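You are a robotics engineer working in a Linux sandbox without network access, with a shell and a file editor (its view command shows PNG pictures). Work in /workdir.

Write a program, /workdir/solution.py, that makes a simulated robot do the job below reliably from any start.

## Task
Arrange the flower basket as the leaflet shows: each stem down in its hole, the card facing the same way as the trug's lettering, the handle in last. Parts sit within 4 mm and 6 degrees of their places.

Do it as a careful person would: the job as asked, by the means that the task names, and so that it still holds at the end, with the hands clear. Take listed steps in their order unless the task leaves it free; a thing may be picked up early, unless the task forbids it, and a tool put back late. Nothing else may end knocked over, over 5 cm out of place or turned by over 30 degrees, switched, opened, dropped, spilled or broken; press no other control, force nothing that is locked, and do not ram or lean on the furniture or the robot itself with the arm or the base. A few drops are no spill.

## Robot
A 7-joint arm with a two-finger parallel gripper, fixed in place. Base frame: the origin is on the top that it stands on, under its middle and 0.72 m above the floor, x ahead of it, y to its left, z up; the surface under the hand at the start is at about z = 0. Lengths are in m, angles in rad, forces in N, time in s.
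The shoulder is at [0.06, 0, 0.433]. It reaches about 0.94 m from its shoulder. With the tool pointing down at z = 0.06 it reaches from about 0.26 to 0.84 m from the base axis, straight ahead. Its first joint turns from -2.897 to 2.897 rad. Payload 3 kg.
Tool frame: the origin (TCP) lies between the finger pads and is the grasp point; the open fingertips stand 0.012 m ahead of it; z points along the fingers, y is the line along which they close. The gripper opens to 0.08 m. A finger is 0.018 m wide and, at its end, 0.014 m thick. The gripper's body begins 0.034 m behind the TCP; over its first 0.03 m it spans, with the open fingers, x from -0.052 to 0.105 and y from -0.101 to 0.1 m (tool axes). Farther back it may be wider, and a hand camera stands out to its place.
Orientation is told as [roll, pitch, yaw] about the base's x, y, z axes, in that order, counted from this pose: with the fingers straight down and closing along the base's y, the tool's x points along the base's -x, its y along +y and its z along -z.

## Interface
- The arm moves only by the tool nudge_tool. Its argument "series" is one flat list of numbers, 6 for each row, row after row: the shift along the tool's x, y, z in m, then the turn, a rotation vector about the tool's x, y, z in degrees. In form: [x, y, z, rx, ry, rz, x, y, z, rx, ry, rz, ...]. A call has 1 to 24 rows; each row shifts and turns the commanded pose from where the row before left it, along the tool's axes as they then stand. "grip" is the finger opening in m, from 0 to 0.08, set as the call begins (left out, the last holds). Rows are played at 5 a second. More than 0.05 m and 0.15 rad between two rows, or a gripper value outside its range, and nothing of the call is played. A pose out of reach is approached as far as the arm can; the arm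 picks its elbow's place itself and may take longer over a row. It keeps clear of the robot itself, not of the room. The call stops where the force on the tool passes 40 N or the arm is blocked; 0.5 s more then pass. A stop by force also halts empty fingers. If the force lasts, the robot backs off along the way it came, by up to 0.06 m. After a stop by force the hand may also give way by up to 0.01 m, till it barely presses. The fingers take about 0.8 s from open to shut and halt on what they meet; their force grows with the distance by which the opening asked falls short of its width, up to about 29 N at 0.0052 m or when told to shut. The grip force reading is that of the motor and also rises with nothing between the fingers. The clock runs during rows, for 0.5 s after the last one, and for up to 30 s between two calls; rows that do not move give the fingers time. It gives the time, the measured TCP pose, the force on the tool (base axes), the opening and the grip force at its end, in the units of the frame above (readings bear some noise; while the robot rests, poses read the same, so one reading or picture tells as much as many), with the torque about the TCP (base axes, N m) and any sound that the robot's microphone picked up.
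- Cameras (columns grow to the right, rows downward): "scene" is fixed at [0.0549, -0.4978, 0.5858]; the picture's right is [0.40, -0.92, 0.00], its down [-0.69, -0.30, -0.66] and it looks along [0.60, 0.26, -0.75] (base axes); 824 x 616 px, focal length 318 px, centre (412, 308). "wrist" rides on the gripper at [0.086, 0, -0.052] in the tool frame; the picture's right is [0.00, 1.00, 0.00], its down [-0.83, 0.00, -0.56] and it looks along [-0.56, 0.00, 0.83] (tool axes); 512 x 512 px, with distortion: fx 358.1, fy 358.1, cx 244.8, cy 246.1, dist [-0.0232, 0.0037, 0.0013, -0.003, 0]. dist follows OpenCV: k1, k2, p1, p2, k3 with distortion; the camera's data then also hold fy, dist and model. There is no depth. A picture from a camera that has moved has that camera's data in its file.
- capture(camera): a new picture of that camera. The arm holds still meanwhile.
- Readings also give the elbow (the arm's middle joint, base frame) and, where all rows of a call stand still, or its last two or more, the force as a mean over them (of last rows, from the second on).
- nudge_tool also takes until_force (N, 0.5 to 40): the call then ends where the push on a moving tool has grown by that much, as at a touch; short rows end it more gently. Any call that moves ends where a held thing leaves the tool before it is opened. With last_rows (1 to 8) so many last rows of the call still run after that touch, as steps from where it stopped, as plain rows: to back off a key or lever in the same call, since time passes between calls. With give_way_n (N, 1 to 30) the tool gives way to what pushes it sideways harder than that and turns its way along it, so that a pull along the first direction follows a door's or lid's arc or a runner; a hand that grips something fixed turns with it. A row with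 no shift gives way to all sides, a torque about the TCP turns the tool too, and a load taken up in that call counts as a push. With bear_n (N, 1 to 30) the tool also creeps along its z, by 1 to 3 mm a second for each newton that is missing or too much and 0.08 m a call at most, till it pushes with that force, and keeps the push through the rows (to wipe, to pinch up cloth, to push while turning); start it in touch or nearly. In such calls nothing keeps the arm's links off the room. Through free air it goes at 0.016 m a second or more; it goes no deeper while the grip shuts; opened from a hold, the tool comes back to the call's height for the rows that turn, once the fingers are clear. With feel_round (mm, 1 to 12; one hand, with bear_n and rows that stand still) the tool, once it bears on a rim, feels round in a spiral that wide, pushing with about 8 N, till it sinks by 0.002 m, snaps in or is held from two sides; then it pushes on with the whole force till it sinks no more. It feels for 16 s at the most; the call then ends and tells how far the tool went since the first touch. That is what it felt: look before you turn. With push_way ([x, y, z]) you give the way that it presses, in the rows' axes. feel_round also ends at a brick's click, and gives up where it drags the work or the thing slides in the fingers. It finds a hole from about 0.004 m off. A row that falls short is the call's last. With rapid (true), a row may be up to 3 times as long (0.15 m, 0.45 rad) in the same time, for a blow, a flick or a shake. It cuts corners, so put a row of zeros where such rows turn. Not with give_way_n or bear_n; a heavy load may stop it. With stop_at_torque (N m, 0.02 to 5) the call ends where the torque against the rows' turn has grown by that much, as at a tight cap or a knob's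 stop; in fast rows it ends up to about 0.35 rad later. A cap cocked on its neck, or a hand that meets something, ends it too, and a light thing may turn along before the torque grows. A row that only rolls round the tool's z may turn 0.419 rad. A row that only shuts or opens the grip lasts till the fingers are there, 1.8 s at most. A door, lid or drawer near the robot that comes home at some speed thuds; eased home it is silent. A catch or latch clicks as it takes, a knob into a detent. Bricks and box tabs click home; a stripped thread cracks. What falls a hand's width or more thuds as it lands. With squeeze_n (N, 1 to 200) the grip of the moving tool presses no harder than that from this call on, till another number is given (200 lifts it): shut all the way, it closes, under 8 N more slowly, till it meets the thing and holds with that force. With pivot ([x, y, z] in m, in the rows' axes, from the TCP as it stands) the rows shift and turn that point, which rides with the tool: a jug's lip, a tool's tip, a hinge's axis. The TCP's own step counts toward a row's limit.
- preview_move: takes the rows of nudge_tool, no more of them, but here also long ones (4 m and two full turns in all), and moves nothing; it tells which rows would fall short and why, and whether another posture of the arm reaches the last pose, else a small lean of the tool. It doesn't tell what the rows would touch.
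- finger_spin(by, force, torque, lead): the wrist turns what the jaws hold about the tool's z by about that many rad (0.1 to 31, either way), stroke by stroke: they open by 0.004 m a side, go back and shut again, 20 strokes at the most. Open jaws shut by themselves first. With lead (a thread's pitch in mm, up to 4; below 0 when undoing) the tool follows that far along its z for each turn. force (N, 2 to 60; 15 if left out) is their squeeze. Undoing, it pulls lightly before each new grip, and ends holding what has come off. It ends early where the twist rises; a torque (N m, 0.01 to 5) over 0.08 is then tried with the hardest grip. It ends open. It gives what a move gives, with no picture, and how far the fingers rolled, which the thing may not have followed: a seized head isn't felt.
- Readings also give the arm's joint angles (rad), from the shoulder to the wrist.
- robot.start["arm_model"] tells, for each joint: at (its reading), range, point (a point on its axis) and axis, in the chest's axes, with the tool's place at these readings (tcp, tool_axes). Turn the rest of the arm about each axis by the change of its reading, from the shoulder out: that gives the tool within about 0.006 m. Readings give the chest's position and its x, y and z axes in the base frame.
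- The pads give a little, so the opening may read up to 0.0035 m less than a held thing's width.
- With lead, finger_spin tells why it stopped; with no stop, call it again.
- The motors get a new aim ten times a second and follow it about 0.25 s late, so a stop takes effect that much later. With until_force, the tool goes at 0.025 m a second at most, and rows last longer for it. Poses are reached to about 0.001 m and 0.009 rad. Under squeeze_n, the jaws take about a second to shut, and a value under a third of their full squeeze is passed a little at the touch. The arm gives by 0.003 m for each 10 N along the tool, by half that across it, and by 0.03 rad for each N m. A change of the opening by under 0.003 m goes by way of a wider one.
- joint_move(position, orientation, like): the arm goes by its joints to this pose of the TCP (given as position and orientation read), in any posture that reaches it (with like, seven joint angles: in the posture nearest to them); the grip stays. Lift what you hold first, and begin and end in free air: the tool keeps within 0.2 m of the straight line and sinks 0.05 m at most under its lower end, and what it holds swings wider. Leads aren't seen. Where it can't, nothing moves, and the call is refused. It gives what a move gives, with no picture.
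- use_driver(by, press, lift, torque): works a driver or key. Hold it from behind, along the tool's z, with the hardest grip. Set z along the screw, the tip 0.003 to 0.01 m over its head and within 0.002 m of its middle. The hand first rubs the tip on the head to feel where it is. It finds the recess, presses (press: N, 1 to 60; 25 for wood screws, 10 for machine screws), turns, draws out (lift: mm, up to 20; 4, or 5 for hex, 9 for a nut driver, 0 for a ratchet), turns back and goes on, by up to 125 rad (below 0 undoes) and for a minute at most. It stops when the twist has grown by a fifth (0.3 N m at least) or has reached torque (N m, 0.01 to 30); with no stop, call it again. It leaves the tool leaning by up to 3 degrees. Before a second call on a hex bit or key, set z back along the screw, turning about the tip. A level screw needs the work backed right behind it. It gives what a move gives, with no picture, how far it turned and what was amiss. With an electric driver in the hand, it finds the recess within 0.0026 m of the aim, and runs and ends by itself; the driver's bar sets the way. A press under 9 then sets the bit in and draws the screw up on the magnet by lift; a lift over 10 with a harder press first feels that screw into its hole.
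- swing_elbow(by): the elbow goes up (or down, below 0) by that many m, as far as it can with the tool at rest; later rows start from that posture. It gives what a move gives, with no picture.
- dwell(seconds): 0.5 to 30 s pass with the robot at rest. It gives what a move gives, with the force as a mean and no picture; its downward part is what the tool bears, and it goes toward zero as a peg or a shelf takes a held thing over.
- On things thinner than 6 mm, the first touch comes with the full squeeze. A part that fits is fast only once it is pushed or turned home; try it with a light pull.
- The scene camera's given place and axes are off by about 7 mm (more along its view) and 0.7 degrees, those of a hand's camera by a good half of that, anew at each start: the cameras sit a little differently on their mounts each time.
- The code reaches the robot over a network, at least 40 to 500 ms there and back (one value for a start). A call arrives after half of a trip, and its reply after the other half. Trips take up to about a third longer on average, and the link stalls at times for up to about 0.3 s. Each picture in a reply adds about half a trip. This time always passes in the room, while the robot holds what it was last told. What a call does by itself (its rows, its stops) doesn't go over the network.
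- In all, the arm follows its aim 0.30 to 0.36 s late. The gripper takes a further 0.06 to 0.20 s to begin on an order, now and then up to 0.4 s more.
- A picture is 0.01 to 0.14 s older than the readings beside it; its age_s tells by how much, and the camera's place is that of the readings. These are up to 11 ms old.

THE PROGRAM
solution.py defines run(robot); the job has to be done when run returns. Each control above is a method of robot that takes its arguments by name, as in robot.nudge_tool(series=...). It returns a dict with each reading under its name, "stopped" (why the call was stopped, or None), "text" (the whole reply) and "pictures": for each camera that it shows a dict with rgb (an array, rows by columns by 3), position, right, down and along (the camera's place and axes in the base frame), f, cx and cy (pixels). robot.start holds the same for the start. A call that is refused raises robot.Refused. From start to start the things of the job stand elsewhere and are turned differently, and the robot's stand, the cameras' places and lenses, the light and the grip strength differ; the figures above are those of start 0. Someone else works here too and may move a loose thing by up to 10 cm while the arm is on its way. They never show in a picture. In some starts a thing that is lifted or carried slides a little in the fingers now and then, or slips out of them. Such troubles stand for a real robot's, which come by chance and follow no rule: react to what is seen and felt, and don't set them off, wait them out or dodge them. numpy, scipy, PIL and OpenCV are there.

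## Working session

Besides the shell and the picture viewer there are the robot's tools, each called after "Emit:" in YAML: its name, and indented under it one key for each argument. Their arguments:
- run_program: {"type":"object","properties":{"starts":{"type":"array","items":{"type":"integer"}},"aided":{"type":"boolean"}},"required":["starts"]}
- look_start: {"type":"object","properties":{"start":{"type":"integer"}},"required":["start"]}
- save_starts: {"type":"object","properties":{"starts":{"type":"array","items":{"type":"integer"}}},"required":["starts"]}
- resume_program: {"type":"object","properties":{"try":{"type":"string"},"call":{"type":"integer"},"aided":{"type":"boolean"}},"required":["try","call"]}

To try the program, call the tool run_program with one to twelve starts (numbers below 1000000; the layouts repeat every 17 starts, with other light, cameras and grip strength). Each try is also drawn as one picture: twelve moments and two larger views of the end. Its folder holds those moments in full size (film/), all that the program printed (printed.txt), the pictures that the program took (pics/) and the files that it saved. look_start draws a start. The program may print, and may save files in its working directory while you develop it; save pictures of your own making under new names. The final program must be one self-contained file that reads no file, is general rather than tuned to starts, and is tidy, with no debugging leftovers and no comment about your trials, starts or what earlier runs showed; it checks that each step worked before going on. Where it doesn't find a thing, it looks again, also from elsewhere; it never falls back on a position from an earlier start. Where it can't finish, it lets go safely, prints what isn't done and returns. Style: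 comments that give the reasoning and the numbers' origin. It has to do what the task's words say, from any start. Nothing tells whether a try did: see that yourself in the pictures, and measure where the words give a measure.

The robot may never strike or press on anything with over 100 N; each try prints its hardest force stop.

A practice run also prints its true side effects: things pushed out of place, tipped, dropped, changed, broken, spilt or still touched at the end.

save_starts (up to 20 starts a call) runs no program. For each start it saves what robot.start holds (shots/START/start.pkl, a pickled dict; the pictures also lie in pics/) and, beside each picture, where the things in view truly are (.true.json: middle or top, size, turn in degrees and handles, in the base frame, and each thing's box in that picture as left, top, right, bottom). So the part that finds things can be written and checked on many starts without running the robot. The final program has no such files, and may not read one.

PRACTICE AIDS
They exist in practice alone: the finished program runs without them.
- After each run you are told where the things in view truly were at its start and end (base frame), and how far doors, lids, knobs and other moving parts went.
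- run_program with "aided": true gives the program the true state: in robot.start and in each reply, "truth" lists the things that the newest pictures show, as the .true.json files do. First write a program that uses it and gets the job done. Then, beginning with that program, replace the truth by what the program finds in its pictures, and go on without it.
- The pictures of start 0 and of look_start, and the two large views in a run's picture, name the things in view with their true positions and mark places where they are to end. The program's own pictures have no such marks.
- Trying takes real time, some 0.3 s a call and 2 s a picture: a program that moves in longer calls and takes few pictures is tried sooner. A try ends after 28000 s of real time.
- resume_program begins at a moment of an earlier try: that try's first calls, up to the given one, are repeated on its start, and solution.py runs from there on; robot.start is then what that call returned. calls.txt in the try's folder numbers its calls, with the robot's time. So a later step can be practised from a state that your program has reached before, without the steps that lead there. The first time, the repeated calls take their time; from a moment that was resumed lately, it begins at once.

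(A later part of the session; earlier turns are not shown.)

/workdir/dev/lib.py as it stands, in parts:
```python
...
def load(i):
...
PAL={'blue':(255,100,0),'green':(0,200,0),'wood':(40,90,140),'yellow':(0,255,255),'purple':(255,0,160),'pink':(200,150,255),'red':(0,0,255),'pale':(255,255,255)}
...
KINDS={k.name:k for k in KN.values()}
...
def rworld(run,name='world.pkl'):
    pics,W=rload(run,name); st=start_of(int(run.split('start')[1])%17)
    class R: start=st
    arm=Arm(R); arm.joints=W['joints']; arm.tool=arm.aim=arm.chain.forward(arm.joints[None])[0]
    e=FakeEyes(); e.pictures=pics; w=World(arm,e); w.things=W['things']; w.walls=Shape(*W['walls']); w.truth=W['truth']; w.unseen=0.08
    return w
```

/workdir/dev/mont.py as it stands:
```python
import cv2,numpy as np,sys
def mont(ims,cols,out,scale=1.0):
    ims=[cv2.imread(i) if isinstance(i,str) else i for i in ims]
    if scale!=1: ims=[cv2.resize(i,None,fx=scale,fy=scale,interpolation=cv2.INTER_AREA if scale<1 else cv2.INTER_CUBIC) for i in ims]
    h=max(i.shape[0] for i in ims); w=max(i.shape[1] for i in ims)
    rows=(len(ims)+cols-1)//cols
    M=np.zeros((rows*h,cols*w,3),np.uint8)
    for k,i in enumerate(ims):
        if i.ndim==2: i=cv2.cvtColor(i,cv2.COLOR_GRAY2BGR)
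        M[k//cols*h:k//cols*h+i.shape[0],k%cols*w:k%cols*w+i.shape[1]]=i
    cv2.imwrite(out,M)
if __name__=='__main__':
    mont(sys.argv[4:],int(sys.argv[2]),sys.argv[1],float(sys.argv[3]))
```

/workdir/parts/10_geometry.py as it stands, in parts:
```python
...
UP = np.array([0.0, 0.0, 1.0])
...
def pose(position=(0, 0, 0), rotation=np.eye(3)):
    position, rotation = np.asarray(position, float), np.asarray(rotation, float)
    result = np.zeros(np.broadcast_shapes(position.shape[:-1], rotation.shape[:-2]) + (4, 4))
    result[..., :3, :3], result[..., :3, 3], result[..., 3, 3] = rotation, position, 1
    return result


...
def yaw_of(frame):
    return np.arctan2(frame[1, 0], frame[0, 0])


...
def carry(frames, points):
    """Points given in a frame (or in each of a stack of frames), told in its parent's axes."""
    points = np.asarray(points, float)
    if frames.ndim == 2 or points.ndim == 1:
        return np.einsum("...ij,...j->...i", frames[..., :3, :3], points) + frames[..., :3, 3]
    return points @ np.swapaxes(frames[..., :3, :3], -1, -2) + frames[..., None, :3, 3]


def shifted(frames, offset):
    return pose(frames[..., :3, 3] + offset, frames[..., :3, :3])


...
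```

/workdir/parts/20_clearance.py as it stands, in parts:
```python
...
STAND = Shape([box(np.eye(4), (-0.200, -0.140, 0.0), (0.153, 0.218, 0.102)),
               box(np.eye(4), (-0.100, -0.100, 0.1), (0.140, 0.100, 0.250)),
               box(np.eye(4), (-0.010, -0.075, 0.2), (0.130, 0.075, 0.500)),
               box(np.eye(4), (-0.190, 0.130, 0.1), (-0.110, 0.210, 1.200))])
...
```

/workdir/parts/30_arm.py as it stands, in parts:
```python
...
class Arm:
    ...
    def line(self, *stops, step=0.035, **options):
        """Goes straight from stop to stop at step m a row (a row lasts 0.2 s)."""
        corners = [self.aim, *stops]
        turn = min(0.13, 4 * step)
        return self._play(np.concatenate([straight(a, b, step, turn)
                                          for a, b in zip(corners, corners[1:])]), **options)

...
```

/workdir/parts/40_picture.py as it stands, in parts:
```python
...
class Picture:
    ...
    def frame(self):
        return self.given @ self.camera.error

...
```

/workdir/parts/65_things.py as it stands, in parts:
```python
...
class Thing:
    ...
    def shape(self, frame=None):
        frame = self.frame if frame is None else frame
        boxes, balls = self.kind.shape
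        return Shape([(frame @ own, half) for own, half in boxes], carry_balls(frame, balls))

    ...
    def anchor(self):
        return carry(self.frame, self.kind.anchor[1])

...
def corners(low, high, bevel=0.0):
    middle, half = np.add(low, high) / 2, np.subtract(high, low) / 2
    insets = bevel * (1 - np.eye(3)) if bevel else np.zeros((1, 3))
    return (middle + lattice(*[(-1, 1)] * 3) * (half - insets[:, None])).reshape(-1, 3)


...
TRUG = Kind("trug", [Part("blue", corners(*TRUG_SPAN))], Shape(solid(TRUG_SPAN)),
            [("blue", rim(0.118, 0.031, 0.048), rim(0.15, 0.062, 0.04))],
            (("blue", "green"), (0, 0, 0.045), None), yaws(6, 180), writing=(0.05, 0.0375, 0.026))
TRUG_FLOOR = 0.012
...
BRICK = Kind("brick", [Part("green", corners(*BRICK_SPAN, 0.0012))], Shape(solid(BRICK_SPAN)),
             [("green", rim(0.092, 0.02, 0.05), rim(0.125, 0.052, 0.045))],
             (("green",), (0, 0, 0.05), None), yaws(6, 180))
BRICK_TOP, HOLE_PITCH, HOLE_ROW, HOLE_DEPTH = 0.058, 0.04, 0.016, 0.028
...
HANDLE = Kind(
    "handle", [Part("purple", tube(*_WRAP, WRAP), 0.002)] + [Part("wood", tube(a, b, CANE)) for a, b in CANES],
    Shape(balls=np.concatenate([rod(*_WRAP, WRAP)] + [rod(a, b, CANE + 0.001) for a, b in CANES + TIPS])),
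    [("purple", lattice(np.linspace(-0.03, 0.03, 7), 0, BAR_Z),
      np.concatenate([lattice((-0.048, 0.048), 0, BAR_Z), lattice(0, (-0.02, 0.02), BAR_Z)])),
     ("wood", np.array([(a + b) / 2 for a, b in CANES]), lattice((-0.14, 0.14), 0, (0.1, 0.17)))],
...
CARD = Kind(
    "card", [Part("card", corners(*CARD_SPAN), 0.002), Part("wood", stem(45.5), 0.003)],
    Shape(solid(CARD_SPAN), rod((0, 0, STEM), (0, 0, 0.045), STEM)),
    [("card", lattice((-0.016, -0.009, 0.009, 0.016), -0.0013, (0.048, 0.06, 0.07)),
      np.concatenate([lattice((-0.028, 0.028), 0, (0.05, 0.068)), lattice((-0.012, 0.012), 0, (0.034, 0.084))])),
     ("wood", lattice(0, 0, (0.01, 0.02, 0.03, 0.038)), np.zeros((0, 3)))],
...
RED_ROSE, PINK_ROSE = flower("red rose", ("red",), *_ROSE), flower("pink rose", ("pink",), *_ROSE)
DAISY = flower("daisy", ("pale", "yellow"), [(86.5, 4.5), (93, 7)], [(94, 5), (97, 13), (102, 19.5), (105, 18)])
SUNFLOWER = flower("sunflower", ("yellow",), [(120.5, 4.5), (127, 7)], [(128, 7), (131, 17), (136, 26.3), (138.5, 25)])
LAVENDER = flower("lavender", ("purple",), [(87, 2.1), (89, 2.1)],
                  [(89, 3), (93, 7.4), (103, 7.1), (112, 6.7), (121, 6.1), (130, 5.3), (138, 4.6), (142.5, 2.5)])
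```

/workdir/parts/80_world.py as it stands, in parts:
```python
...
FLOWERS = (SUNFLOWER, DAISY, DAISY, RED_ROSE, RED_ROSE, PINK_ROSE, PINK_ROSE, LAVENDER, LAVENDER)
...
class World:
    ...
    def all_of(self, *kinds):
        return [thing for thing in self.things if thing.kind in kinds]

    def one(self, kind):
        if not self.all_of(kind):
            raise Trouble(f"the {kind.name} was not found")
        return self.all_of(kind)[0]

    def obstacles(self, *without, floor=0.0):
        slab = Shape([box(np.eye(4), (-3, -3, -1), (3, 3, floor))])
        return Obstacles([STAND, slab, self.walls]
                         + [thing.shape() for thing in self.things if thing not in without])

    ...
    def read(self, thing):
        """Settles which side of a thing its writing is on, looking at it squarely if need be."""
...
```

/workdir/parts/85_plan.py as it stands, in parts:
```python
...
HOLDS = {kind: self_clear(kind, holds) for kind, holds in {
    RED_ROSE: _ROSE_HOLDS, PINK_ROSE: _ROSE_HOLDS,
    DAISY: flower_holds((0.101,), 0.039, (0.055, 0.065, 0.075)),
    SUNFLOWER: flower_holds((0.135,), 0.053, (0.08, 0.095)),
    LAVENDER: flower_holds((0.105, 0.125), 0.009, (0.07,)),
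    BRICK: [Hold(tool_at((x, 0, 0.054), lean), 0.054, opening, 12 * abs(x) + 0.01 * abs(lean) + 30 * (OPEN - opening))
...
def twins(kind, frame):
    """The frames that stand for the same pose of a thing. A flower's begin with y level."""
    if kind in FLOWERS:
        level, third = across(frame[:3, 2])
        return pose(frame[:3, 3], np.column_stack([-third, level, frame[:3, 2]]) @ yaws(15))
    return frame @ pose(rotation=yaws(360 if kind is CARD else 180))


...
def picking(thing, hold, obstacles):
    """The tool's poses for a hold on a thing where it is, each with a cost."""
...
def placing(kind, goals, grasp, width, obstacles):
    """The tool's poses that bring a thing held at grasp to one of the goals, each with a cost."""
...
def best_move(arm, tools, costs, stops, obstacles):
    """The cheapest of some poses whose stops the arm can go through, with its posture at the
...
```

```bash
cd /workdir; cat parts/50_table.py parts/75_room.py parts/80_world.py
```

```text
# ---------------------------------------------------------------------------------------------
# A first, rough map: where on the table there are things at all.
# ---------------------------------------------------------------------------------------------

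CELL = 0.01
_LINE = np.arange(-1.1, 1.1, CELL)
GROUND = np.stack([*np.meshgrid(_LINE, _LINE, indexing="ij"), np.zeros((len(_LINE),) * 2)], -1)


def disc(radius):
    return cv2.getStructuringElement(cv2.MORPH_ELLIPSE, (2 * radius + 1,) * 2)


def coloured_ground(picture):
    """The cells of GROUND under big coloured things that have dark, grey table round them.
    That leaves out the leaflet's prints and whatever lies on the wooden table next door."""
    places = GROUND + 0.02 * UP
    pixels, way = picture.pixels(places), picture.eye - places
    seen = picture.shows(pixels) & (norm(way[..., :2]) < 2.2 * way[..., 2]) & (norm(GROUND) < 1.0)
    _, saturation, value = cv2.split(cv2.cvtColor(255 * picture.sample(picture.balanced(), pixels), cv2.COLOR_RGB2HSV))
    coloured = seen & (saturation > 0.27) & (value > 20)
    labels, count = ndimage.label(cv2.morphologyEx(coloured.astype(np.uint8), cv2.MORPH_OPEN, disc(2)))
    found = np.zeros_like(seen)
    for index in range(1, count + 1):
        blob = (labels == index).astype(np.uint8)
        rim = seen & (cv2.dilate(blob, disc(4)) > cv2.dilate(blob, disc(1)))
        dark = (saturation[rim] < 0.27) & (value[rim] < 1.1 * np.percentile(value[blob > 0], 80))
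        if 0.007 < blob.sum() * CELL ** 2 < 0.25 and dark.sum() > 0.58 * rim.sum():
            found |= blob > 0
    return found


def fence(corners):
    """Walls round the convex hull of places known to be inside the room."""
    hull = cv2.convexHull(np.asarray(corners, np.float32)[:, :2].copy())
    hull = cv2.approxPolyDP(hull, 0.015, True)[:, 0].astype(float)
    walls = []
    for a, b in zip(hull, np.roll(hull, -1, 0)):
        out = unit((b[1] - a[1], a[0] - b[0]))
        out *= np.sign(out @ (a - hull.mean(0)))
        walls.append(box(flat_pose(*a, np.arctan2(out[1], out[0])), (0, -3, -1), (1, 3, 2)))
    return Shape(walls)



# ---------------------------------------------------------------------------------------------
# The room: the walls, and the table next door.
# ---------------------------------------------------------------------------------------------

SKEW = 0.07  # rad by which the leaflet may stand askew of the walls


def beyond(frame, half, height):
    """All that lies past a line along frame's x, on its +y side. The line's direction is unsure,
    so it bends inward from half a length either side of the origin."""
    return [box(frame @ flat_pose(side * half, 0, -side * SKEW), (-3, 0, -1), (3, 1, height))
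            for side in (-1, 1)]


def table_side(pictures, frame, first):
    """Walks outward along frame's y, from first on, till the table's grey ends or no picture shows
    more of it. Returns how far that is, and whether something coloured lies beyond."""
    offsets = np.arange(first - 0.02, first + 0.9, 0.01)
    places = carry(frame, lattice(np.linspace(-0.3, 0.3, 31), offsets, 0)).reshape(31, -1, 3)
    steps, tints, count = (np.zeros((31, len(offsets) - 4)) for _ in range(3))
    for picture in pictures:
        pixels = picture.pixels(places)
        shades, seen = np.log(picture.sample(picture.balanced(), pixels) + 1e-3), picture.shows(pixels)
        both = seen[:, 4:] & seen[:, :-4]
        steps += both * (shades[:, 4:] - shades[:, :-4]).max(-1)
        tints += both * np.ptp(shades[:, 4:], axis=-1)
        count += both
    # Over 40 mm the table's own shade changes by under 10 %; wall and wood are brighter by 25 %.
    edge, shown = steps > 0.2 * count + 1e-9, (count > 0).sum(0)
    ends = (edge.sum(0) > 0.6 * shown) | (shown < 8)
    end = ends.argmax() if ends.any() else len(ends) - 1
    coloured = (tints > 0.3 * count + 1e-9)[:, end:end + 5].sum() > 0.4 * shown[end:end + 5].sum()
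    return offsets[end + 2], coloured


def room(leaflet, inside, pictures):
    """The leaflet stands against the back wall. Past each side of the table there is either
    another wall or, if it is coloured, a table with things up to 60 mm high on it."""
    boxes = beyond(leaflet @ pose((0, LEAFLET_DEPTH, 0)), 0.1, 2)
    for side in (-1, 1):
        frame = leaflet @ flat_pose(0, -0.15, side * np.pi / 2)
        first = carry(inverse(frame), inside)[:, 1].max()
        offset, coloured = table_side(pictures, frame, first + 0.01)
        boxes += beyond(frame @ pose((0, offset, 0)), 0.1, 0.06 if coloured else 2)
    return Shape(boxes)


# ---------------------------------------------------------------------------------------------
# The world: finding the things, and keeping track of them.
# ---------------------------------------------------------------------------------------------

FLOWERS = (SUNFLOWER, DAISY, DAISY, RED_ROSE, RED_ROSE, PINK_ROSE, PINK_ROSE, LAVENDER, LAVENDER)
HOMES = {HANDLE: (0, 0.07, BOARD_TOP), CARD: (0, 0.023, BOARD_TOP)}  # on the handle board
ARM_REACH = 1.0    # nothing farther from the base than this can be picked up
NEAR = 0.38        # a picture from within this shows a thing to about 1 mm


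def note(*words):
    pass


class World:
    """What is known of the room and of the things in it, and the looking that finds it out."""

    def __init__(self, arm, eyes):
        self.arm, self.eyes = arm, eyes
        self.things, self.walls = [], Shape()
        self.unseen = 0.27  # how high things not yet found may be: at first, the leaflet

    def all_of(self, *kinds):
        return [thing for thing in self.things if thing.kind in kinds]

    def one(self, kind):
        if not self.all_of(kind):
            raise Trouble(f"the {kind.name} was not found")
        return self.all_of(kind)[0]

    def obstacles(self, *without, floor=0.0):
        slab = Shape([box(np.eye(4), (-3, -3, -1), (3, 3, floor))])
        return Obstacles([STAND, slab, self.walls]
                         + [thing.shape() for thing in self.things if thing not in without])

    def vacant(self, *without):
        """A test for places that are over the table and in no known thing."""
        things, walls = self.screens(*without), Obstacles([self.walls])
        anchors = np.array([thing.anchor for thing in self.things if thing not in without])
        # The room's walls are drawn inward to be safe, so a thing may seem to be a little in one.
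        return lambda places: (norm(places) < ARM_REACH) & (things.point_gap(places) > 0.003) \
            & (walls.point_gap(places * (1, 1, 0)) > -0.03) & (norm(places[:, None] - anchors).min(1) > 0.016)

    # -- Looking -------------------------------------------------------------------------------

    def screens(self, *without):
        """What may stand between the camera and a thing."""
        return Obstacles([STAND] + [thing.shape() for thing in self.things if thing not in without])

    def look(self, target, directions, costs, distances):
        return self.eyes.look(target, directions, costs, distances, self.obstacles(floor=self.unseen))

    def sweep(self, cells, views, distance):
        """Looks till the cells of GROUND have each been seen from so many directions."""
        spots = GROUND[::3, ::3][cells[::3, ::3]] + 0.015 * UP
        spots = spots[(norm(spots) < ARM_REACH) & (Obstacles([STAND]).point_gap(spots) > 0.02)]
        nearness = np.exp(-0.5 * (norm(spots[:, None] - spots) / (0.22 * distance)) ** 2)
        hopeless, directions = np.zeros(len(spots), bool), cone(0, 0.25, 0.5, 0.7)

        def lacking():
            count, first = np.zeros(len(spots)), np.zeros((len(spots), 3))
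            for picture in self.eyes.pictures:
                way = picture.eye - spots
                new = picture.shows(picture.pixels(spots)) & (norm(way) < 1.45 * distance) \
                    & (unit(way)[:, 2] > 0.6) & ((unit(way) * first).sum(1) < 0.95)
                first[new & (count == 0)] = unit(way)[new & (count == 0)]
                count += new
            return np.maximum(views - count, 0) * ~hopeless, first

        lack, first = lacking()
        while (nearness @ lack).max(initial=0) > 5:
            best = (nearness @ lack * (lack > 0)).argmax()
            costs = 0.8 * (1 - directions[:, 2]) + 2 * (directions @ first[best] > 0.9)
            costs += 3 * self.screens().hides(spots[best] + directions, spots[best][None])[:, 0]
            self.look(spots[best], directions, costs, distance * np.array([1, 1.15, 1.3]))
            before, (lack, first) = lack, lacking()
            note("sweep", spots[best], before.sum(), lack.sum())
            if nearness[best] @ lack > 0.7 * nearness[best] @ before:
                hopeless |= nearness[best] > 0.4
                lack[hopeless] = 0

    def near_views(self, thing, count=2):
        """Pictures of a thing from near and from different sides; it takes those that are lacking."""
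        middle, screens, points = thing.middle, self.screens(thing), thing.points
        probes = carry(thing.frame, np.concatenate([inner for _, inner, _ in thing.kind.marks])[::2])

        def awkward(directions):
            own = directions @ thing.frame[:3, :3]
            return own ** 2 @ thing.kind.end_on + 0.5 * (thing.kind is CARD) * own[:, 1] + 0.8 * (1 - directions[:, 2]) \
                + 4 * screens.hides(middle + 0.3 * directions, probes).mean(1)

        def repeated(directions, pictures):
            return sum((ramp(directions @ unit(each.eye - middle), 0.85, 0.12) for each in pictures), 0)

        directions, views = cone(0, 0.3, 0.55, 0.8, 1.0), []
        costs = awkward(directions)
        for picture in showing(self.eyes.pictures, middle, NEAR):
            direction = unit(picture.eye - middle)
            if awkward(direction[None]) < costs.min() + 0.5 and repeated(direction, views) < 0.5 \
                    and picture.shows(picture.pixels(points)).mean() > 0.9:
                views.append(picture)
        for _ in range(count - len(views)):
            picture = self.look(middle, directions, costs + 3 * repeated(directions, views), (0.26, 0.31, 0.37))
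            views += [picture] if picture else []
        return views

    # -- Finding -------------------------------------------------------------------------------

    def fit(self, thing, pictures, doubts, reaches, pivot=None):
        """Fits a thing's outline, by default about its anchor, knowing what boxes may hide it."""
        boxes = Obstacles(Shape(other.shape().boxes) for other in self.things if other is not thing)
        pivot = pose(thing.kind.anchor[1]) if pivot is None else pivot
        return fit_outlines([Fit(thing, pictures, doubts, pivot, boxes)], reaches)[0]

    def stances(self, kind, frame):
        """How a thing that is roughly upright may stand, each as a frame and its doubts."""
        (x, y, _), yaw = carry(frame, kind.anchor[1]), yaw_of(frame)
        if kind in HOMES:
            x, y, z = carry(self.one(BOARD).frame, HOMES[kind])
            return [(flat_pose(x, y, yaw, z), (0.0005, 0.0005, 0.0002, 0.03, 0.03, 0.2))]
        if kind in FLOWERS:
            return [(flat_pose(x, y, yaw, BOARD_TOP), (0.005, 0.005, 0.0002, 0.03, 0.03, 0.01))]
        return [(flat_pose(x, y, yaw, z), FLAT) for z in (0, BOARD_TOP)[:1 + (kind is BRICK)]]

    def settle(self, thing, views):
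        """Sets a thing's frame to what fits some near pictures best: the frame that it has, or
        one that a search close by comes up with. Tells whether that fits well."""
        kind, before, vacant = thing.kind, thing.frame, self.vacant(thing)
        found = search(kind, views, lambda places: vacant(places) & (norm(places - thing.anchor) < 0.05))
        frames = [before] + [each.frame for _, each in found[:2]]
        frames = [frame if frame[:3, 0] @ before[:3, 0] > 0 else frame @ HALF_TURN for frame in frames]
        guesses = [(frame, LOOSE, pose(kind.anchor[1]), 0) for frame in frames]
        # Two pictures fix a tilt less well than a hole or the table does, so standing wins a tie.
        guesses += [(*stance, np.eye(4), 0.08) for frame in frames[:2] if frame[2, 2] > 0.7
                    for stance in self.stances(kind, frame)]
        trials = []
        for thing.frame, doubts, pivot, bonus in guesses:
            match = self.fit(thing, views, doubts, REACHES[2:] if kind.anchor[2] else REACHES, pivot)
            fit = score(kind, thing.frame, views)
            trials.append(((match.found - 0.3) * match.in_view + 0.2 * fit + bonus, match.found, fit, thing.frame))
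        _, found, fit, thing.frame = max(trials, key=lambda trial: trial[0])
        note("settle", thing, len(views), fit, found, np.round([t[0] for t in trials], 2))
        # Real things show over half of their outline; look-alikes in the prints under a third.
        return fit > 0.25 and found > 0.45

    def confirm(self, thing):
        """Looks at a thing from near, and sets its frame; tells whether it is there."""
        for _ in range(2):
            views, before = self.near_views(thing), Thing(thing.kind, thing.frame)
            good = len(views) > 1 and self.settle(thing, views)
            # The views were chosen for the first guess; if that was far off, choose again.
            if not good or norm(before.anchor - thing.anchor) < 0.03 and before.frame[:3, 2] @ thing.frame[:3, 2] > 0.8:
                break
        return good and (not thing.kind.writing or self.read(thing))

    def read(self, thing):
        """Settles which side of a thing its writing is on, looking at it squarely if need be."""
        directions = cone(0, 0.3, 0.55, 0.8, 1.0, 1.15)
        for side in (1, -1):
            if tell_front(thing, self.eyes.pictures):
                return True
            hidden = self.screens(thing).hides(thing.anchor + directions, thing.anchor[None])[:, 0]
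            self.look(thing.anchor, directions, 4 * (side * directions @ thing.frame[:3, 1] + hidden), (0.24, 0.3))
        return tell_front(thing, self.eyes.pictures)

    def find(self, kind, count=1):
        """Searches the pictures so far till count things of a kind are known; tells whether they are."""
        guesses = search(kind, self.eyes.pictures, self.vacant()) if len(self.all_of(kind)) < count else []
        note("guesses", kind.name, *[fit for fit, _ in guesses])
        for fit, guess in guesses[:count + 3]:
            if len(self.all_of(kind)) < count and fit > 0.3 and self.vacant()(guess.anchor[None])[0] \
                    and self.confirm(guess) and self.vacant()(guess.anchor[None])[0]:
                self.things.append(guess)
        return len(self.all_of(kind)) >= count

    def around(self, things, margin):
        """The cells of GROUND within a margin of some things, and inside the room."""
        ground = GROUND + 0.015 * UP
        points = np.concatenate([thing.points for thing in things])
        near = np.min([norm(ground[..., :2] - point[:2]) for point in points[::max(len(points) // 40, 1)]]
                      + [norm(ground[..., :2] - thing.middle[:2]) for thing in things], 0) < margin
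        return near & (Obstacles([self.walls]).point_gap(ground) > -0.02)

    # -- The first survey ----------------------------------------------------------------------

    def survey(self):
        self._find_room()
        self._calibrate()
        self._find_parts()

    def _find_room(self):
        """From high up and from over the things only, finds the big things and the walls."""
        hand = carry(self.arm.tool, lattice((-0.06, 0.11), (-0.104, 0.104), 0))
        inside = np.concatenate([hand, 0.25 * heading(np.arange(12) * np.pi / 6)])
        ground = np.zeros(GROUND.shape[:2], bool)
        # The arm hides part of the table from the scene camera, so that looks again each round.
        for turn, margin in enumerate((3, 12, 24, 40)):
            scene = self.eyes.overview()
            ground |= coloured_ground(scene)
            self.walls = fence(np.concatenate([GROUND[ground], inside]))
            self.sweep(cv2.dilate(ground.astype(np.uint8), disc(margin)) > 0, 1, 0.48)
            if turn and self._place_big_things():
                corners = np.concatenate([thing.points for thing in self.things])
                self.walls = room(self.one(LEAFLET).frame, corners, self.eyes.pictures + [scene])
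                return
        raise Trouble("the trug, the boards and the leaflet were not all found")

    def _place_big_things(self):
        pictures, self.things = self.eyes.pictures, []
        off_stand = Obstacles([STAND])

        def candidates(kind, level):
            for fit, thing in search(kind, pictures, lambda at: (norm(at) < 1.1) & (off_stand.point_gap(at) > 0)):
                if fit > level:
                    self.fit(thing, showing(pictures, thing.anchor)[:5], FLAT, (0.015, 0.008, 0.004))
                    note("big", thing, fit)
                    yield thing

        self.things += itertools.islice(candidates(TRUG, 0.75), 1)
        for board in itertools.islice(candidates(RACK, 0.45), 2):
            if tell_board(board, pictures) > 0.15:
                self.things.append(board)
        if not all(self.all_of(kind) for kind in (TRUG, RACK, BOARD)):
            return False
        # The leaflet faces the robot, with the other things just in front of it.
        others = np.array([thing.middle for thing in self.things] + [np.zeros(3)])
        for leaflet in candidates(LEAFLET, 0.35):
            x, y, _ = carry(inverse(leaflet.frame), others).T
            if y.max() < 0.05 and y[0] > -0.45 and abs(x[0]) < 0.35:
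                self.things.append(leaflet)
                return True
        return False

    def _calibrate(self):
        """The trug's sharp edges, seen from all round, show how the camera sits on the hand."""
        trug, board = self.one(TRUG), self.one(BOARD)
        # Till they are seen, the handle and the card are taken to stand in their blocks, where
        # they are most in the way. Of the rest, a lavender in the rack is highest.
        self.things += [Thing(kind, board.frame @ pose(home)) for kind, home in HOMES.items()]
        self.unseen, directions = 0.16, cone(0, 0.25, 0.5, 0.75, 0.95)
        hidden = self.screens(trug).hides(trug.anchor + directions, trug.points).mean(1)
        for wish in unit([(0, -1, 1), (0, 0, 1), (0, 1, 1), (1, 0, 1.5), (-1, 0, 1.5)]):
            costs = 6 * (1 - directions @ trug.frame[:3, :3] @ wish) + 3 * hidden
            self.look(trug.anchor, directions, costs, (0.28, 0.34))
        match, = fit_outlines([Fit(trug, showing(self.eyes.pictures, trug.anchor), FLAT)], REACHES, self.eyes.wrist)
        note("calibrated", trug, match.found, self.eyes.wrist.error[:3, 3], turn_of(self.eyes.wrist.error[:3, :3]))
        if match.found < 0.4 or not self.read(trug):
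            raise Trouble("the trug and its lettering could not be made out")

    def _find_parts(self):
        for board in self.all_of(RACK, BOARD):
            self.fit(board, showing(self.eyes.pictures, board.anchor)[:6], FLAT, REACHES[1:5])
        for thing in self.all_of(*HOMES):
            self.near_views(thing)
        self.fit(self.one(BOARD), showing(self.eyes.pictures, self.one(BOARD).anchor)[:6], FLAT, REACHES[3:])
        for thing in self.all_of(*HOMES):
            if not self.confirm(thing):
                self.things.remove(thing)
        wanted = (BRICK, HANDLE, CARD, *FLOWERS)
        for margin in (0.13, 0.25, 0.45):
            self.sweep(self.around(self.all_of(TRUG, RACK), margin), 2, 0.36)
            if all([self.find(kind, wanted.count(kind)) for kind in dict.fromkeys(wanted)]):
                break
        self.fit(self.one(RACK), showing(self.eyes.pictures, self.one(RACK).anchor)[:6], FLAT, REACHES[3:])
        self.unseen = 0.08
```

```bash
cd /workdir; cat dev/lib.py dev/x_log.py dev/x_census.py dev/mk.sh dev/ed.py dev/fin.py dev/t_parts.py; ls runs; ls tmp | head -80
```

```text
import glob,pickle,json,sys,os,time
sys.path.insert(0,'/workdir/dev')
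from mont import mont
for f in sorted(glob.glob('/workdir/parts/*.py')): exec(compile(open(f).read(),f,'exec'))
np.set_printoptions(suppress=True,linewidth=200,precision=4)
def start_of(i): return pickle.load(open(f'/workdir/shots/{i}/start.pkl','rb'))
DATA={int(d.split('start')[1].split('/')[0]):d for d in sorted(glob.glob('/workdir/runs/00[89]_start*/data.pkl'))}
def load(i):
    S=pickle.load(open(DATA[i],'rb')); w=Camera(); pics=[]; T=[]
    for s in S:
        s['data']['rgb']=cv2.imdecode(s['data']['rgb'],1)
        if s['cam']=='wrist':
            p=Picture(s['data'],w); p.tool=s['tool']; p.width=s['width']; p.tag=s['tag']; p.joints=s['joints']; blank_fingers(p,p.tool,p.width); pics.append(p)
        for t in s['truth']:
            if not any(t['name']==u['name'] and norm(np.subtract(t['centre'],u['centre']))<0.004 for u in T): T.append(t)
    return pics,T
def tframe(T,name):
    t=[t for t in T if name in t['name']][0]; return flat_pose(*t['centre'][:2],np.radians(t['yaw']),t['foot_top_z'][0])
def bgr(p): return np.ascontiguousarray(p.rgb[...,::-1])
def crop(im,c,r,z=1):
    M=np.array([[z,0,r*z-c[0]*z],[0,z,r*z-c[1]*z]],float); return cv2.warpAffine(im,M,(int(2*r*z),int(2*r*z)),flags=cv2.INTER_CUBIC)
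def cload(i):
    pics,T=load(i); pics[0].camera.error=pickle.load(open('/workdir/dev/cal.pkl','rb'))[i]; return pics,T
def rect(p,frame,u,v,xr,yr,res,grid=0.01,gain=1.0):
    """plane through frame's origin spanned by local axes u,v"""
    X,Y=np.meshgrid(np.arange(xr[0],xr[1],res),np.arange(yr[1],yr[0],-res))
    P=carry(frame,X[...,None]*np.array(u,float)+Y[...,None]*np.array(v,float))
    im=cv2.remap(bgr(p),p.pixels(P).astype(np.float32),None,cv2.INTER_CUBIC)
    im=np.clip(im*gain,0,255).astype(np.uint8)
    if grid:
        for x in np.arange(np.ceil(xr[0]/grid),xr[1]/grid):
            c=int(round((x*grid-xr[0])/res)); cv2.line(im,(c,0),(c,5),(0,255,255))
            if x%2==0: cv2.putText(im,'%d'%round(x*grid*1000),(c-10,15),0,0.3,(0,255,255))
            for y in np.arange(np.ceil(yr[0]/grid),yr[1]/grid):
                r=int(round((yr[1]-y*grid)/res)); im[min(r,im.shape[0]-1),min(c,im.shape[1]-1)]=(0,255,255)
        for y in np.arange(np.ceil(yr[0]/grid),yr[1]/grid):
            r=int(round((yr[1]-y*grid)/res)); cv2.line(im,(0,r),(5,r),(0,255,255))
            if y%2==0: cv2.putText(im,'%d'%round(y*grid*1000),(6,r+3),0,0.3,(0,255,255))
    return im
KN={'trug':TRUG,'brick':BRICK,'flower board':RACK,'handle board':BOARD,'leaflet':LEAFLET,'cane':HANDLE,'card':CARD,'red':RED_ROSE,'pink':PINK_ROSE,'daisy':DAISY,'sunfl':SUNFLOWER,'laven':LAVENDER}
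MID={'trug':(0,0,.025),'brick':(0,0,.029),'flower board':(0,0,.017),'handle board':(0,0,.018),'leaflet':(0,.0965,.133),'cane':(0,0,.101),'card':(0,0,.037),'red':(0,0,.036),'pink':(0,0,.036),'daisy':(0,0,.054),'sunfl':(0,0,.071),'laven':(0,0,.0725)}
def terr(T,n,th):
    c=carry(th.frame,MID[n]); L=[t for t in T if n in t['name'] or ('board' in n and 'board' in t['name'])]
    if not L: return None,None
    t=min(L,key=lambda t:norm(c-t['centre'])); return c-t['centre'],t
PAL={'blue':(255,100,0),'green':(0,200,0),'wood':(40,90,140),'yellow':(0,255,255),'purple':(255,0,160),'pink':(200,150,255),'red':(0,0,255),'pale':(255,255,255)}
def maskim(p):
    im=np.zeros(p.rgb.shape,np.float32)
    for k,c in PAL.items():
        m=p.mask(k)[...,None]/255.; im=im*(1-m)+m*np.array(c)
    return (im*(p.clear[...,None]>0)).astype(np.uint8)
def draw(im,p,th,col=(0,255,255)):
    pts,_,_=outline(th.kind.parts,th.frame,p)
    for x,y in p.pixels(pts):
        if 0<=x<im.shape[1]-1 and 0<=y<im.shape[0]-1: im[int(round(y)),int(round(x))]=col
    return im
KINDS={k.name:k for k in KN.values()}
def rload(d,name='world.pkl'):
    d=d if '/' in d else '/workdir/runs/'+d
    W=pickle.load(open(d+'/'+name,'rb')); cam=Camera(); cam.error=W['error']; cam.balance=W['balance']; pics=[]
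    files=sorted(glob.glob(d+'/pics/*_wrist.png'),key=lambda f:int(os.path.basename(f).split('_')[0]))
    for m,f in zip(W['pics'],files[1:]):
        j=json.load(open(f[:-3]+'json')); j['rgb']=cv2.imread(f)[...,::-1]
        p=Picture(j,cam); p.__dict__.update(m); blank_fingers(p,p.tool,p.width); pics.append(p)
    W['things']=[Thing(KINDS[n],f) for n,f in W['things']]
    return pics,W
def zoom(p,th,size=250,margin=1.25,mask=False,gain=1.0,col=(0,255,255),pts=None):
    px=p.pixels(th.points if pts is None else pts); c=(px.min(0)+px.max(0))/2; r=min(max((px.max(0)-px.min(0)).max()/2*margin,15),300); z=size/2/r
    M=np.array([[z,0,size/2-c[0]*z],[0,z,size/2-c[1]*z]]); im=cv2.warpAffine(maskim(p) if mask else np.clip(bgr(p)*gain,0,255).astype(np.uint8),M,(size,size),flags=cv2.INTER_CUBIC)
    q=p.pixels(outline(th.kind.parts,th.frame,p)[0])@M[:,:2].T+M[:,2]
    for x,y in q: cv2.circle(im,(int(round(x)),int(round(y))),0,col,-1)
    cv2.putText(im,str(getattr(p,'call','')),(2,12),0,0.4,(255,255,255))
    return im
class FakeEyes: pass
def rworld(run,name='world.pkl'):
    pics,W=rload(run,name); st=start_of(int(run.split('start')[1])%17)
    class R: start=st
    arm=Arm(R); arm.joints=W['joints']; arm.tool=arm.aim=arm.chain.forward(arm.joints[None])[0]
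    e=FakeEyes(); e.pictures=pics; w=World(arm,e); w.things=W['things']; w.walls=Shape(*W['walls']); w.truth=W['truth']; w.unseen=0.08
    return w


# ---- development only ----
import pickle as _pickle, time as _time, traceback as _tb
np.set_printoptions(suppress=True,precision=4,linewidth=200)
_LOG=open('log.txt','w'); _S=dict(t=0.0,truth=[],calls=0,pics=[])
_MID={'trug':(0,0,.025),'brick':(0,0,.029),'flower board':(0,0,.017),'handle board':(0,0,.018),'leaflet':(0,.0965,.133),'handle':(0,0,.101),'card':(0,0,.037),'red rose':(0,0,.036),'pink rose':(0,0,.036),'daisy':(0,0,.054),'sunflower':(0,0,.071),'lavender':(0,0,.0725)}
_KEY={'handle':'cane','red rose':'red ch','pink rose':'pink ch','daisy':'daisy','sunflower':'sunfl','lavender':'lavender'}
def _vs(th):
    n=th.kind.name; c=carry(th.frame,_MID[n]); L=[t for t in _S['truth'] if _KEY.get(n,n) in t['name']]
    s='<%s %s z%s'%(n,np.round(c,3),np.round(th.frame[:3,2],2))
    if L:
        t=min(L,key=lambda t:norm(c-t['centre'])); e=1000*(c-t['centre'])
        s+=' err%s'%np.round(e,1) if norm(e)<40 else ' FALSE?'
        s+=' dtilt%.0f'%(np.degrees(np.arccos(np.clip(th.frame[2,2],-1,1)))-t.get('tilt',0))
        if n in('trug','brick','card','handle','leaflet') or 'board' in n: s+=' dyaw%.1f'%((np.degrees(yaw_of(th.frame))-t['yaw']+180)%360-180)
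    return s+'>'
def note(*words):
    def f(w):
        if isinstance(w,Thing): return _vs(w)
        if isinstance(w,(float,np.floating)): return '%.3g'%w
        return str(w)
    print('[%d|%.0f|%.0f]'%(_S['calls'],_S['t'],_time.process_time()),*map(f,words),file=_LOG,flush=True)
class _Spy:
    def __init__(s,robot): s.r=robot; s.Refused=robot.Refused; s.start=robot.start; s._take(robot.start)
    def _take(s,o):
        _S['t']=o.get('time',_S['t']) or _S['t']
        new=o.get('truth') or []
        names=[t['name'] for t in new]
        old=[u for u in _S['truth'] if u['name'] not in names or ('chenille' in u['name'] and 'sunfl' not in u['name'] and names.count(u['name'])<2 and all(t['name']!=u['name'] or norm(np.subtract(t['centre'],u['centre']))>0.004 for t in new))]
        _S['truth']=list(new)+old[:40]
    def __getattr__(s,name):
        def call(**k):
            _S['calls']+=1
            try: o=getattr(s.r,name)(**k)
            except s.r.Refused as e:
                note('REFUSED',name,str(e)[:150]); raise
            s._take(o)
            if o.get('stopped'): note('  stopped',name,str(o['stopped'])[:90],o.get('wrist_force'))
            if o.get('sound') or 'thud' in o.get('text',''): note('  SOUND',o.get('sound'))
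            return o
        return call
_snap=Eyes.snap
def _snap2(self):
    p=_snap(self); p.call=_S['calls']; _S['pics'].append(dict(call=p.call,tool=self.arm.tool,width=self.arm.width,joints=self.arm.joints,truth=_S['truth'])); return p
Eyes.snap=_snap2
def _dump(world,name):
    _pickle.dump(dict(things=[(t.kind.name,t.frame) for t in world.things],walls=tuple(world.walls),error=world.eyes.wrist.error,balance=world.eyes.wrist.balance,pics=_S['pics'],truth=_S['truth'],joints=world.arm.joints,call=_S['calls']),open(name,'wb'))

def run(robot):
    robot=_Spy(robot); arm=Arm(robot); eyes=Eyes(robot,arm); world=World(arm,eyes)
    try: world.survey()
    except Exception: note(_tb.format_exc()); print('EXC')
    for t in world.things: note('FINAL',t)
    note('cpu',_time.process_time(),'pics',len(eyes.pictures))
    print(len(world.things),sum('FALSE' in _vs(t) for t in world.things),len(eyes.pictures))
    _dump(world,'world.pkl')
#!/bin/bash
# usage: mk.sh [extra files]  -> solution.py from parts + extras
cd /workdir; cat parts/*.py "$@" > solution.py; python3 -c "import ast;ast.parse(open('solution.py').read())" && wc -l solution.py
def sub(f,a,b,n=1):
    f=f if '/' in f else '/workdir/parts/'+f
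    s=open(f).read(); assert a in s,(f,a); open(f,'w').write(s.replace(a,b) if n==0 else s.replace(a,b,n))
def between(f,a,b,new):
    f=f if '/' in f else '/workdir/parts/'+f
    s=open(f).read(); i=s.index(a); j=len(s) if b is None else s.index(b,i); open(f,'w').write(s[:i]+new+s[j:])
import sys,re,glob,numpy as np
for d in sorted(glob.glob('/workdir/runs/%s_start*'%sys.argv[1]),key=lambda d:int(d.split('start')[1])):
    L=open(d+'/log.txt').read().split('\n'); out=d.split('start')[1]+':'; names=[]
    for l in L:
        if 'FINAL' in l:
            n=re.search(r'<([a-z ]+?) \[',l).group(1); names.append(n); m=re.search(r'err\[(.*?)\] dtilt(-?\d+)',l)
            if not m: out+=' FALSE '+n; continue
            e=np.array(m.group(1).split(),float)
            if (np.linalg.norm(e)>2.2 or abs(int(m.group(2)))>3) and n!='leaflet' or np.linalg.norm(e)>12: out+=' %s%s/%s'%(n,np.round(e).astype(int),m.group(2))
        if ' cpu ' in l: out+=' '+l
    for n,c in dict(trug=1,brick=1,card=1,handle=1,sunflower=1,daisy=2,lavender=2,**{'red rose':2,'pink rose':2}).items():
        if names.count(n)!=c: out+=' MISSING '+n
    print(out)
exec(open('/workdir/dev/lib.py').read())
src=open('/workdir/dev/x_log.py').read(); exec(src[src.index('_MID='):src.index('def note')]); _S={}
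runs=sys.argv[1:] 
for run in runs:
    w=rworld(run); _S['truth']=w.truth; LOG=[]
    def note(*a): LOG.append(' '.join(_vs(x) if isinstance(x,Thing) else '%.2f'%x if isinstance(x,(float,np.floating)) else str(x) for x in a))
    w.eyes.look=lambda *a: None
    near=w.near_views
    def nv(thing,count=2):
        v=near(thing,count)
        return v if len(v)>1 else showing(w.eyes.pictures,thing.anchor,0.4)[:3]
    w.near_views=nv
    w.things=w.all_of(TRUG,RACK,BOARD,LEAFLET); b=w.one(BOARD)
    w.things+=[Thing(HANDLE,b.frame@pose((0,0.07,0.008))),Thing(CARD,b.frame@pose((0,0.023,0.008)))]
    w.sweep=lambda *a: None; t0=time.time()
    w._find_parts()
    out=run[9:]+' n=%d %.0fs'%(len(w.things),time.time()-t0)
    for t in w.things[4:]:
        s=_vs(t)
        if 'FALSE' in s: out+=' FALSE '+t.kind.name; continue
        e=np.array(s.split('err[')[1].split(']')[0].split(),float); dt=int(s.split('dtilt')[1].split()[0].strip('>'))
        if norm(e)>2.2 or abs(dt)>3: out+=' %s%s/%d'%(t.kind.name,np.round(e).astype(int),dt)
    print(out,flush=True); open('/workdir/tmp/%s.log'%run,'w').write('\n'.join(LOG))
    pickle.dump([(t.kind.name,t.frame) for t in w.things],open('/workdir/tmp/%s.things'%run,'wb'))
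002_start4
003_start4
005_start4
006_start10
006_start18
006_start4
007_start0
008_start0
008_start4
008_start6
009_start1
009_start10
009_start12
009_start14
009_start15
009_start2
009_start3
009_start5
009_start7
009_start8
009_start9
010_start11
010_start13
010_start16
011_start0
011_start1
011_start10
011_start12
011_start2
011_start3
011_start4
011_start5
011_start6
011_start7
011_start8
011_start9
010_start11.log
010_start11.things
010_start13.log
010_start13.things
010_start16.log
010_start16.things
011_start0.log
011_start0.things
011_start1.log
011_start1.things
011_start10.log
011_start10.things
011_start12.log
011_start12.things
011_start2.log
011_start2.things
011_start3.log
011_start3.things
011_start4.log
011_start4.things
011_start5.log
011_start5.things
011_start6.log
011_start6.things
011_start7.log
011_start7.things
011_start8.log
011_start8.things
011_start9.log
011_start9.things
a.png
a.py
b.png
m.png
m0.png
m12.png
m4.png
m8.png
w.png
```

View /workdir/start0/pics/000_scene.png

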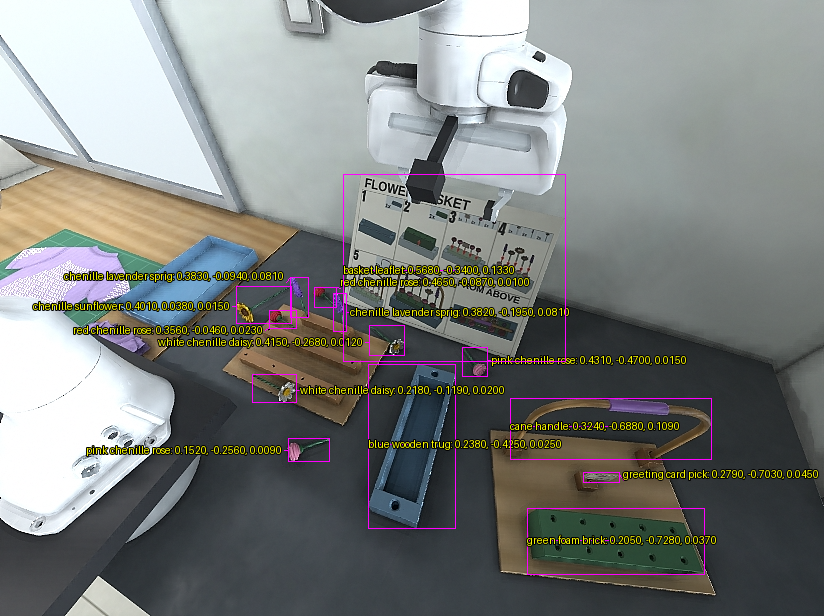

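```bash
cd /workdir; cat > dev/t_diag.py <<'E'
exec(open('/workdir/dev/lib.py').read())
ORDER=[(BRICK,0,0),(CARD,0,-1),(PINK_ROSE,-1,-1),(PINK_ROSE,1,-1),(RED_ROSE,-2,-1),(RED_ROSE,2,-1),(DAISY,-1,1),(DAISY,1,1),(SUNFLOWER,0,1),(LAVENDER,-2,1),(LAVENDER,2,1),(HANDLE,0,0)]
def nm(h):
    H=h.tool; lean=np.degrees(np.arccos(-H[2,2]))*(1 if H[2,0]<1e-6 else -1); return '%d%s'%(round(lean),'s' if h.width<0.005 else '')
for run in sys.argv[1:]:
    w=rworld(run); w.things=[Thing(KINDS[n],f) for n,f in pickle.load(open('/workdir/tmp/%s.things'%run,'rb'))]
    T=w.one(TRUG).frame; done=[]; print('==',run,'trug',T[:2,3].round(2),np.degrees(yaw_of(T)).round())
    for kind,i,j in ORDER:
        G=T@pose((0,0,TRUG_FLOOR) if kind is BRICK else (0,0,0.022) if kind is HANDLE else (i*HOLE_PITCH,j*HOLE_ROW,0.042))
        goals=twins(kind,shifted(G,0.014*UP*(kind in FLOWERS)))
        th=[t for t in w.all_of(kind) if t not in done][0]; O=w.obstacles(th)
        if kind not in (LAVENDER,HANDLE,BRICK):
            A,B,C,D=set(),set(),set(),set()
            for h in HOLDS[kind]:
                n=nm(h)
                if n not in B:
                    p=picking(th,h,O)
                    if np.isfinite(p[1].min()):
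                        A.add(n)
                        if best_move(w.arm,*p,pick_stops,O): B.add(n)
                if n not in D:
                    p=placing(kind,goals,h.tool,h.width,O)
                    if np.isfinite(p[1].min()):
                        C.add(n)
                        if best_move(w.arm,*p,place_stops,O): D.add(n)
            f=lambda S,S2:' '.join(x+('' if x in S2 else '!') for x in sorted(S,key=lambda s:('s' in s,int(s.strip('s')))))
            print('%-9s %s ax%s | PICK %s | PLACE %s'%(kind.name,th.anchor.round(2),th.frame[:3,2].round(1),f(A,B),f(C,D)),flush=True)
        th.frame=G; done.append(th)
E
export OMP_NUM_THREADS=1; (python3 dev/t_diag.py 011_start0 011_start1 > tmp/d0.txt &  python3 dev/t_diag.py 011_start4 011_start6 > tmp/d1.txt; wait); cat tmp/d0.txt tmp/d1.txt
```

```text
== 011_start0 trug [ 0.24 -0.43] 6.0
card      [ 0.28 -0.7   0.07] ax[-0. -0.  1.] | PICK -45 15 25 35 45 | PLACE -45 -35 -25 -15 0 15 25 35 45 55!
pink rose [ 0.42 -0.49  0.01] ax[-0.6 -0.8 -0. ] | PICK  | PLACE -65 -55 -45 -35 -20 0 20 35 45 55 65 75 90 -75s -60s 60s 70s
pink rose [ 0.13 -0.24  0.02] ax[-0.7  0.6  0.2] | PICK 75 90 -90s -75s 80s 90s | PLACE -65 -55 -45 -35 -20 0 20 35 45 55 65 -60s 60s
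red rose  [ 0.47 -0.06  0.02] ax[0.2 0.9 0.2] | PICK -65 -55 35 45 55 65 | PLACE -65 -55 -45 -35 -20 0 20 35 45 55 65 75 -90s -75s -60s 60s 70s
red rose  [ 0.36 -0.02  0.02] ax[0.2 1.  0. ] | PICK 90 -75s 70s | PLACE -65 -55 -45 -35 -20 0 20 35 45 55 65 -60s 60s
daisy     [ 0.4  -0.31  0.02] ax[-0.4 -0.9  0.2] | PICK  | PLACE -65 -55 -45 -35 -20 0 20 35 45 55 65 75 90 -90s -75s -60s 60s 70s 80s 90s
daisy     [ 0.21 -0.16  0.03] ax[-0.1 -1.   0.2] | PICK  | PLACE -65 -55 -45 -35 -20 0 20 35 45 55 65 75 90! -90s -75s -60s 60s 70s 80s! 90s!
sunflower [0.34 0.05 0.03] ax[-1.   0.1  0.2] | PICK -65 -55 55 65 75 90 -90s -75s -60s 70s 80s 90s 105s | PLACE -65 -55 -45 -35 -20 0 20 35 45 55 65 75 90
== 011_start1 trug [0.36 0.  ] -51.0
card      [ 0.69 -0.16  0.07] ax[-0. -0.  1.] | PICK -45 15 25 35 45 | PLACE -45 -35 -25 -15 0! 15 25 35 45 55
pink rose [0.18 0.45 0.02] ax[-0.9  0.4  0. ] | PICK -65 90 -75s 60s 70s | PLACE -65 -55 -45 -35 -20 0! 20 35 45 55 65 -60s 60s
pink rose [ 0.33 -0.04  0.02] ax[ 1. -0.  0.] | PICK  | PLACE -65 -55 -45 -35 -20 0! 20 35 45 55 65 75 90 -75s -60s 60s 70s
red rose  [ 0.18 -0.    0.02] ax[-0.6 -0.8  0. ] | PICK  | PLACE -65 -55 -45 -35 -20 0! 20 35 45 55 65 -60s 60s
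red rose  [0.31 0.34 0.01] ax[-0.4  0.9  0.2] | PICK  | PLACE -65 -55 -45 -35 -20 0! 20 35 45 55 65 75 90 -90s -75s -60s 60s 70s
daisy     [0.17 0.08 0.02] ax[-0.8 -0.6  0.1] | PICK  | PLACE -65 -55 -45 -35 -20 0! 20 35 45 55 65 75 90 -75s -60s 60s 70s
daisy     [0.38 0.25 0.02] ax[-0.2  1.   0.2] | PICK  | PLACE -65 -55 -45 -35 -20 0! 20 35 45 55 65 75 90 -90s -75s -60s 60s 70s 80s 90s!
sunflower [0.1  0.45 0.03] ax[-0.4  0.9  0.1] | PICK 45 55 65 75 90 -90s -75s -60s 70s 80s 90s | PLACE -65 -55 -45 -35 -20 0 20 35 45 55 65 75 90
== 011_start4 trug [ 0.55 -0.09] -54.0
card      [ 0.74 -0.36  0.07] ax[-0. -0.  1.] | PICK -45! 15 25 35 45! | PLACE -45 -35 -25 -15 0 15 25 35 45
pink rose [0.2  0.01 0.02] ax[-0.8  0.5  0.3] | PICK  | PLACE -65 -55 -45 -35 -20 0 20 35 45 55 65! 75! 90 -75s -60s 60s! 70s!
pink rose [0.52 0.1  0.02] ax[-0.6  0.8  0. ] | PICK  | PLACE -65 -55 -45 -35 -20 0 20 35 45 55 65 75 90 -75s -60s 60s 70s
red rose  [0.48 0.15 0.02] ax[0.4 0.9 0. ] | PICK  | PLACE -65! -55 -45 -35 -20 0 20 35 45 55 65! 75! -90s -75s -60s 60s 70s
red rose  [ 0.28 -0.08  0.02] ax[-0.9 -0.4  0. ] | PICK 75 90 -90s -75s 70s 80s 90s 105s | PLACE -55 -45 -35 -20 0 20 35 45 55 -90s -75s -60s 60s 70s
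daisy     [0.37 0.3  0.02] ax[-0.1  1.   0.2] | PICK -65 -55 55 | PLACE -65 -55 -45 -35 -20 0 20 35 45 55 65 75 -75s -60s 60s 70s
daisy     [0.29 0.11 0.03] ax[-0.8  0.5  0.2] | PICK  | PLACE -65 -55 -45 -35 -20 0 20 35 45 55 65 75 -90s! -75s -60s 60s 70s 80s!
sunflower [ 0.43 -0.15  0.03] ax[1.  0.2 0.2] | PICK 55 65 75 90 -90s -75s -60s 70s 80s 90s 105s | PLACE -65 -55 -45 -35 -20 0 20 35 45 55 65 75 90
== 011_start6 trug [ 0.39 -0.03] -139.0
card      [ 0.12 -0.24  0.07] ax[-0.  0.  1.] | PICK  | PLACE -45 -35 -25 -15 0! 15 25 35 45 55
pink rose [0.48 0.14 0.02] ax[ 0.8 -0.6  0. ] | PICK -90s -75s 70s 80s 90s 105s | PLACE -65 -55 -45 -35 -20 0! 20 35 45 55 65 75 90 -90s -75s -60s 60s 70s
pink rose [0.36 0.04 0.02] ax[ 0.7 -0.7  0. ] | PICK 80s 90s 105s | PLACE -55 -45 -35 -20 0! 20 35 45 55
red rose  [0.52 0.32 0.02] ax[-1.  -0.1 -0. ] | PICK -65 65 75 90 -90s -75s 60s 70s 80s 90s 105s | PLACE -65 -55 -45 -35 -20 0! 20 35 45 55 65 75 90 -90s -75s -60s 60s 70s
red rose  [0.47 0.23 0.02] ax[-0.4 -0.9  0. ] | PICK -65 65 75 90 -90s -75s -60s 60s 70s 80s 90s 105s | PLACE -55 -45 -35 -20 0! 20 35 45 55 -60s 60s 70s
daisy     [0.8  0.3  0.02] ax[1.  0.2 0.1] | PICK 65! 75! 90 -90s -75s! 60s! 70s! 80s 90s | PLACE -65 -55 -45 -35 -20 0! 20 35 45 55 65 75 -75s -60s 60s 70s
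daisy     [0.68 0.37 0.02] ax[-0.8  0.5  0.2] | PICK -65 -55 35 45 55 65 75 90 -60s 60s | PLACE -65 -55 -45 -35 -20 0 20 35 45 55 65 75 90 -90s -75s -60s 60s 70s 80s 90s
sunflower [ 0.6  -0.01  0.03] ax[ 0.8 -0.6  0.2] | PICK 65 75 90 -90s 70s 80s | PLACE -65 -55 -45 -35 -20 0 20 35 45 55 65 75 90
```

```bash
cd /workdir; cat > dev/t_map.py <<'E'
exec(open('/workdir/dev/lib.py').read())
def topmap(w,size=640,c=None,r=0.55):
    im=np.full((size,size,3),40,np.uint8)
    pts=np.concatenate([t.points for t in w.things]+[np.zeros((1,3))]); c=(pts.min(0)+pts.max(0))/2 if c is None else c
    px=lambda P:np.round(np.stack([size/2-(P[...,1]-c[1])*size/2/r,size/2-(P[...,0]-c[0])*size/2/r],-1)).astype(np.int32)
    def bx(f,h,col,fill=False):
        P=cv2.convexHull(px(carry(f,corners(-h,h))))
        cv2.fillConvexPoly(im,P,col) if fill else cv2.polylines(im,[P],True,col,1)
    for f,h in w.walls.boxes: bx(f,h,(70,70,70) if h[2]>0.6 else (50,60,80),True)
    for f,h in STAND.boxes: bx(f,h,(200,200,200))
    for t in w.things:
        col=PAL.get(t.kind.marks[0][0],(255,255,255)); s=t.shape()
        for f,h in s.boxes: bx(f,h,col)
        for b in s.balls: cv2.circle(im,tuple(map(int,px(b[:3]))),max(1,int(b[3]*size/2/r)),col,-1)
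    T=w.one(TRUG).frame; cv2.line(im,*[tuple(map(int,p)) for p in px(carry(T,[(-0.05,-0.04,0),(0.05,-0.04,0)]))],(0,255,255),2)
    return im
def pw(run):
    w=rworld(run); w.things=[Thing(KINDS[n],f) for n,f in pickle.load(open('/workdir/tmp/%s.things'%run,'rb'))]; return w
RUNS={int(r.split('start')[1].split('.')[0]):os.path.basename(r)[:-7] for r in glob.glob('/workdir/tmp/*.things')}
if __name__=='__main__' and 'map' in sys.argv[0]:
    ims=[]
    for k in sys.argv[1:]:
        im=topmap(pw(RUNS[int(k)]),600); cv2.putText(im,k,(5,20),0,0.7,(255,255,255)); ims.append(im)
    cv2.imwrite('/workdir/tmp/a.png',np.vstack([np.hstack(ims[i:i+3]) for i in range(0,len(ims),3)]))
E
python3 dev/t_map.py 0 1 4 6 9 12
```

```text
(no output)
```

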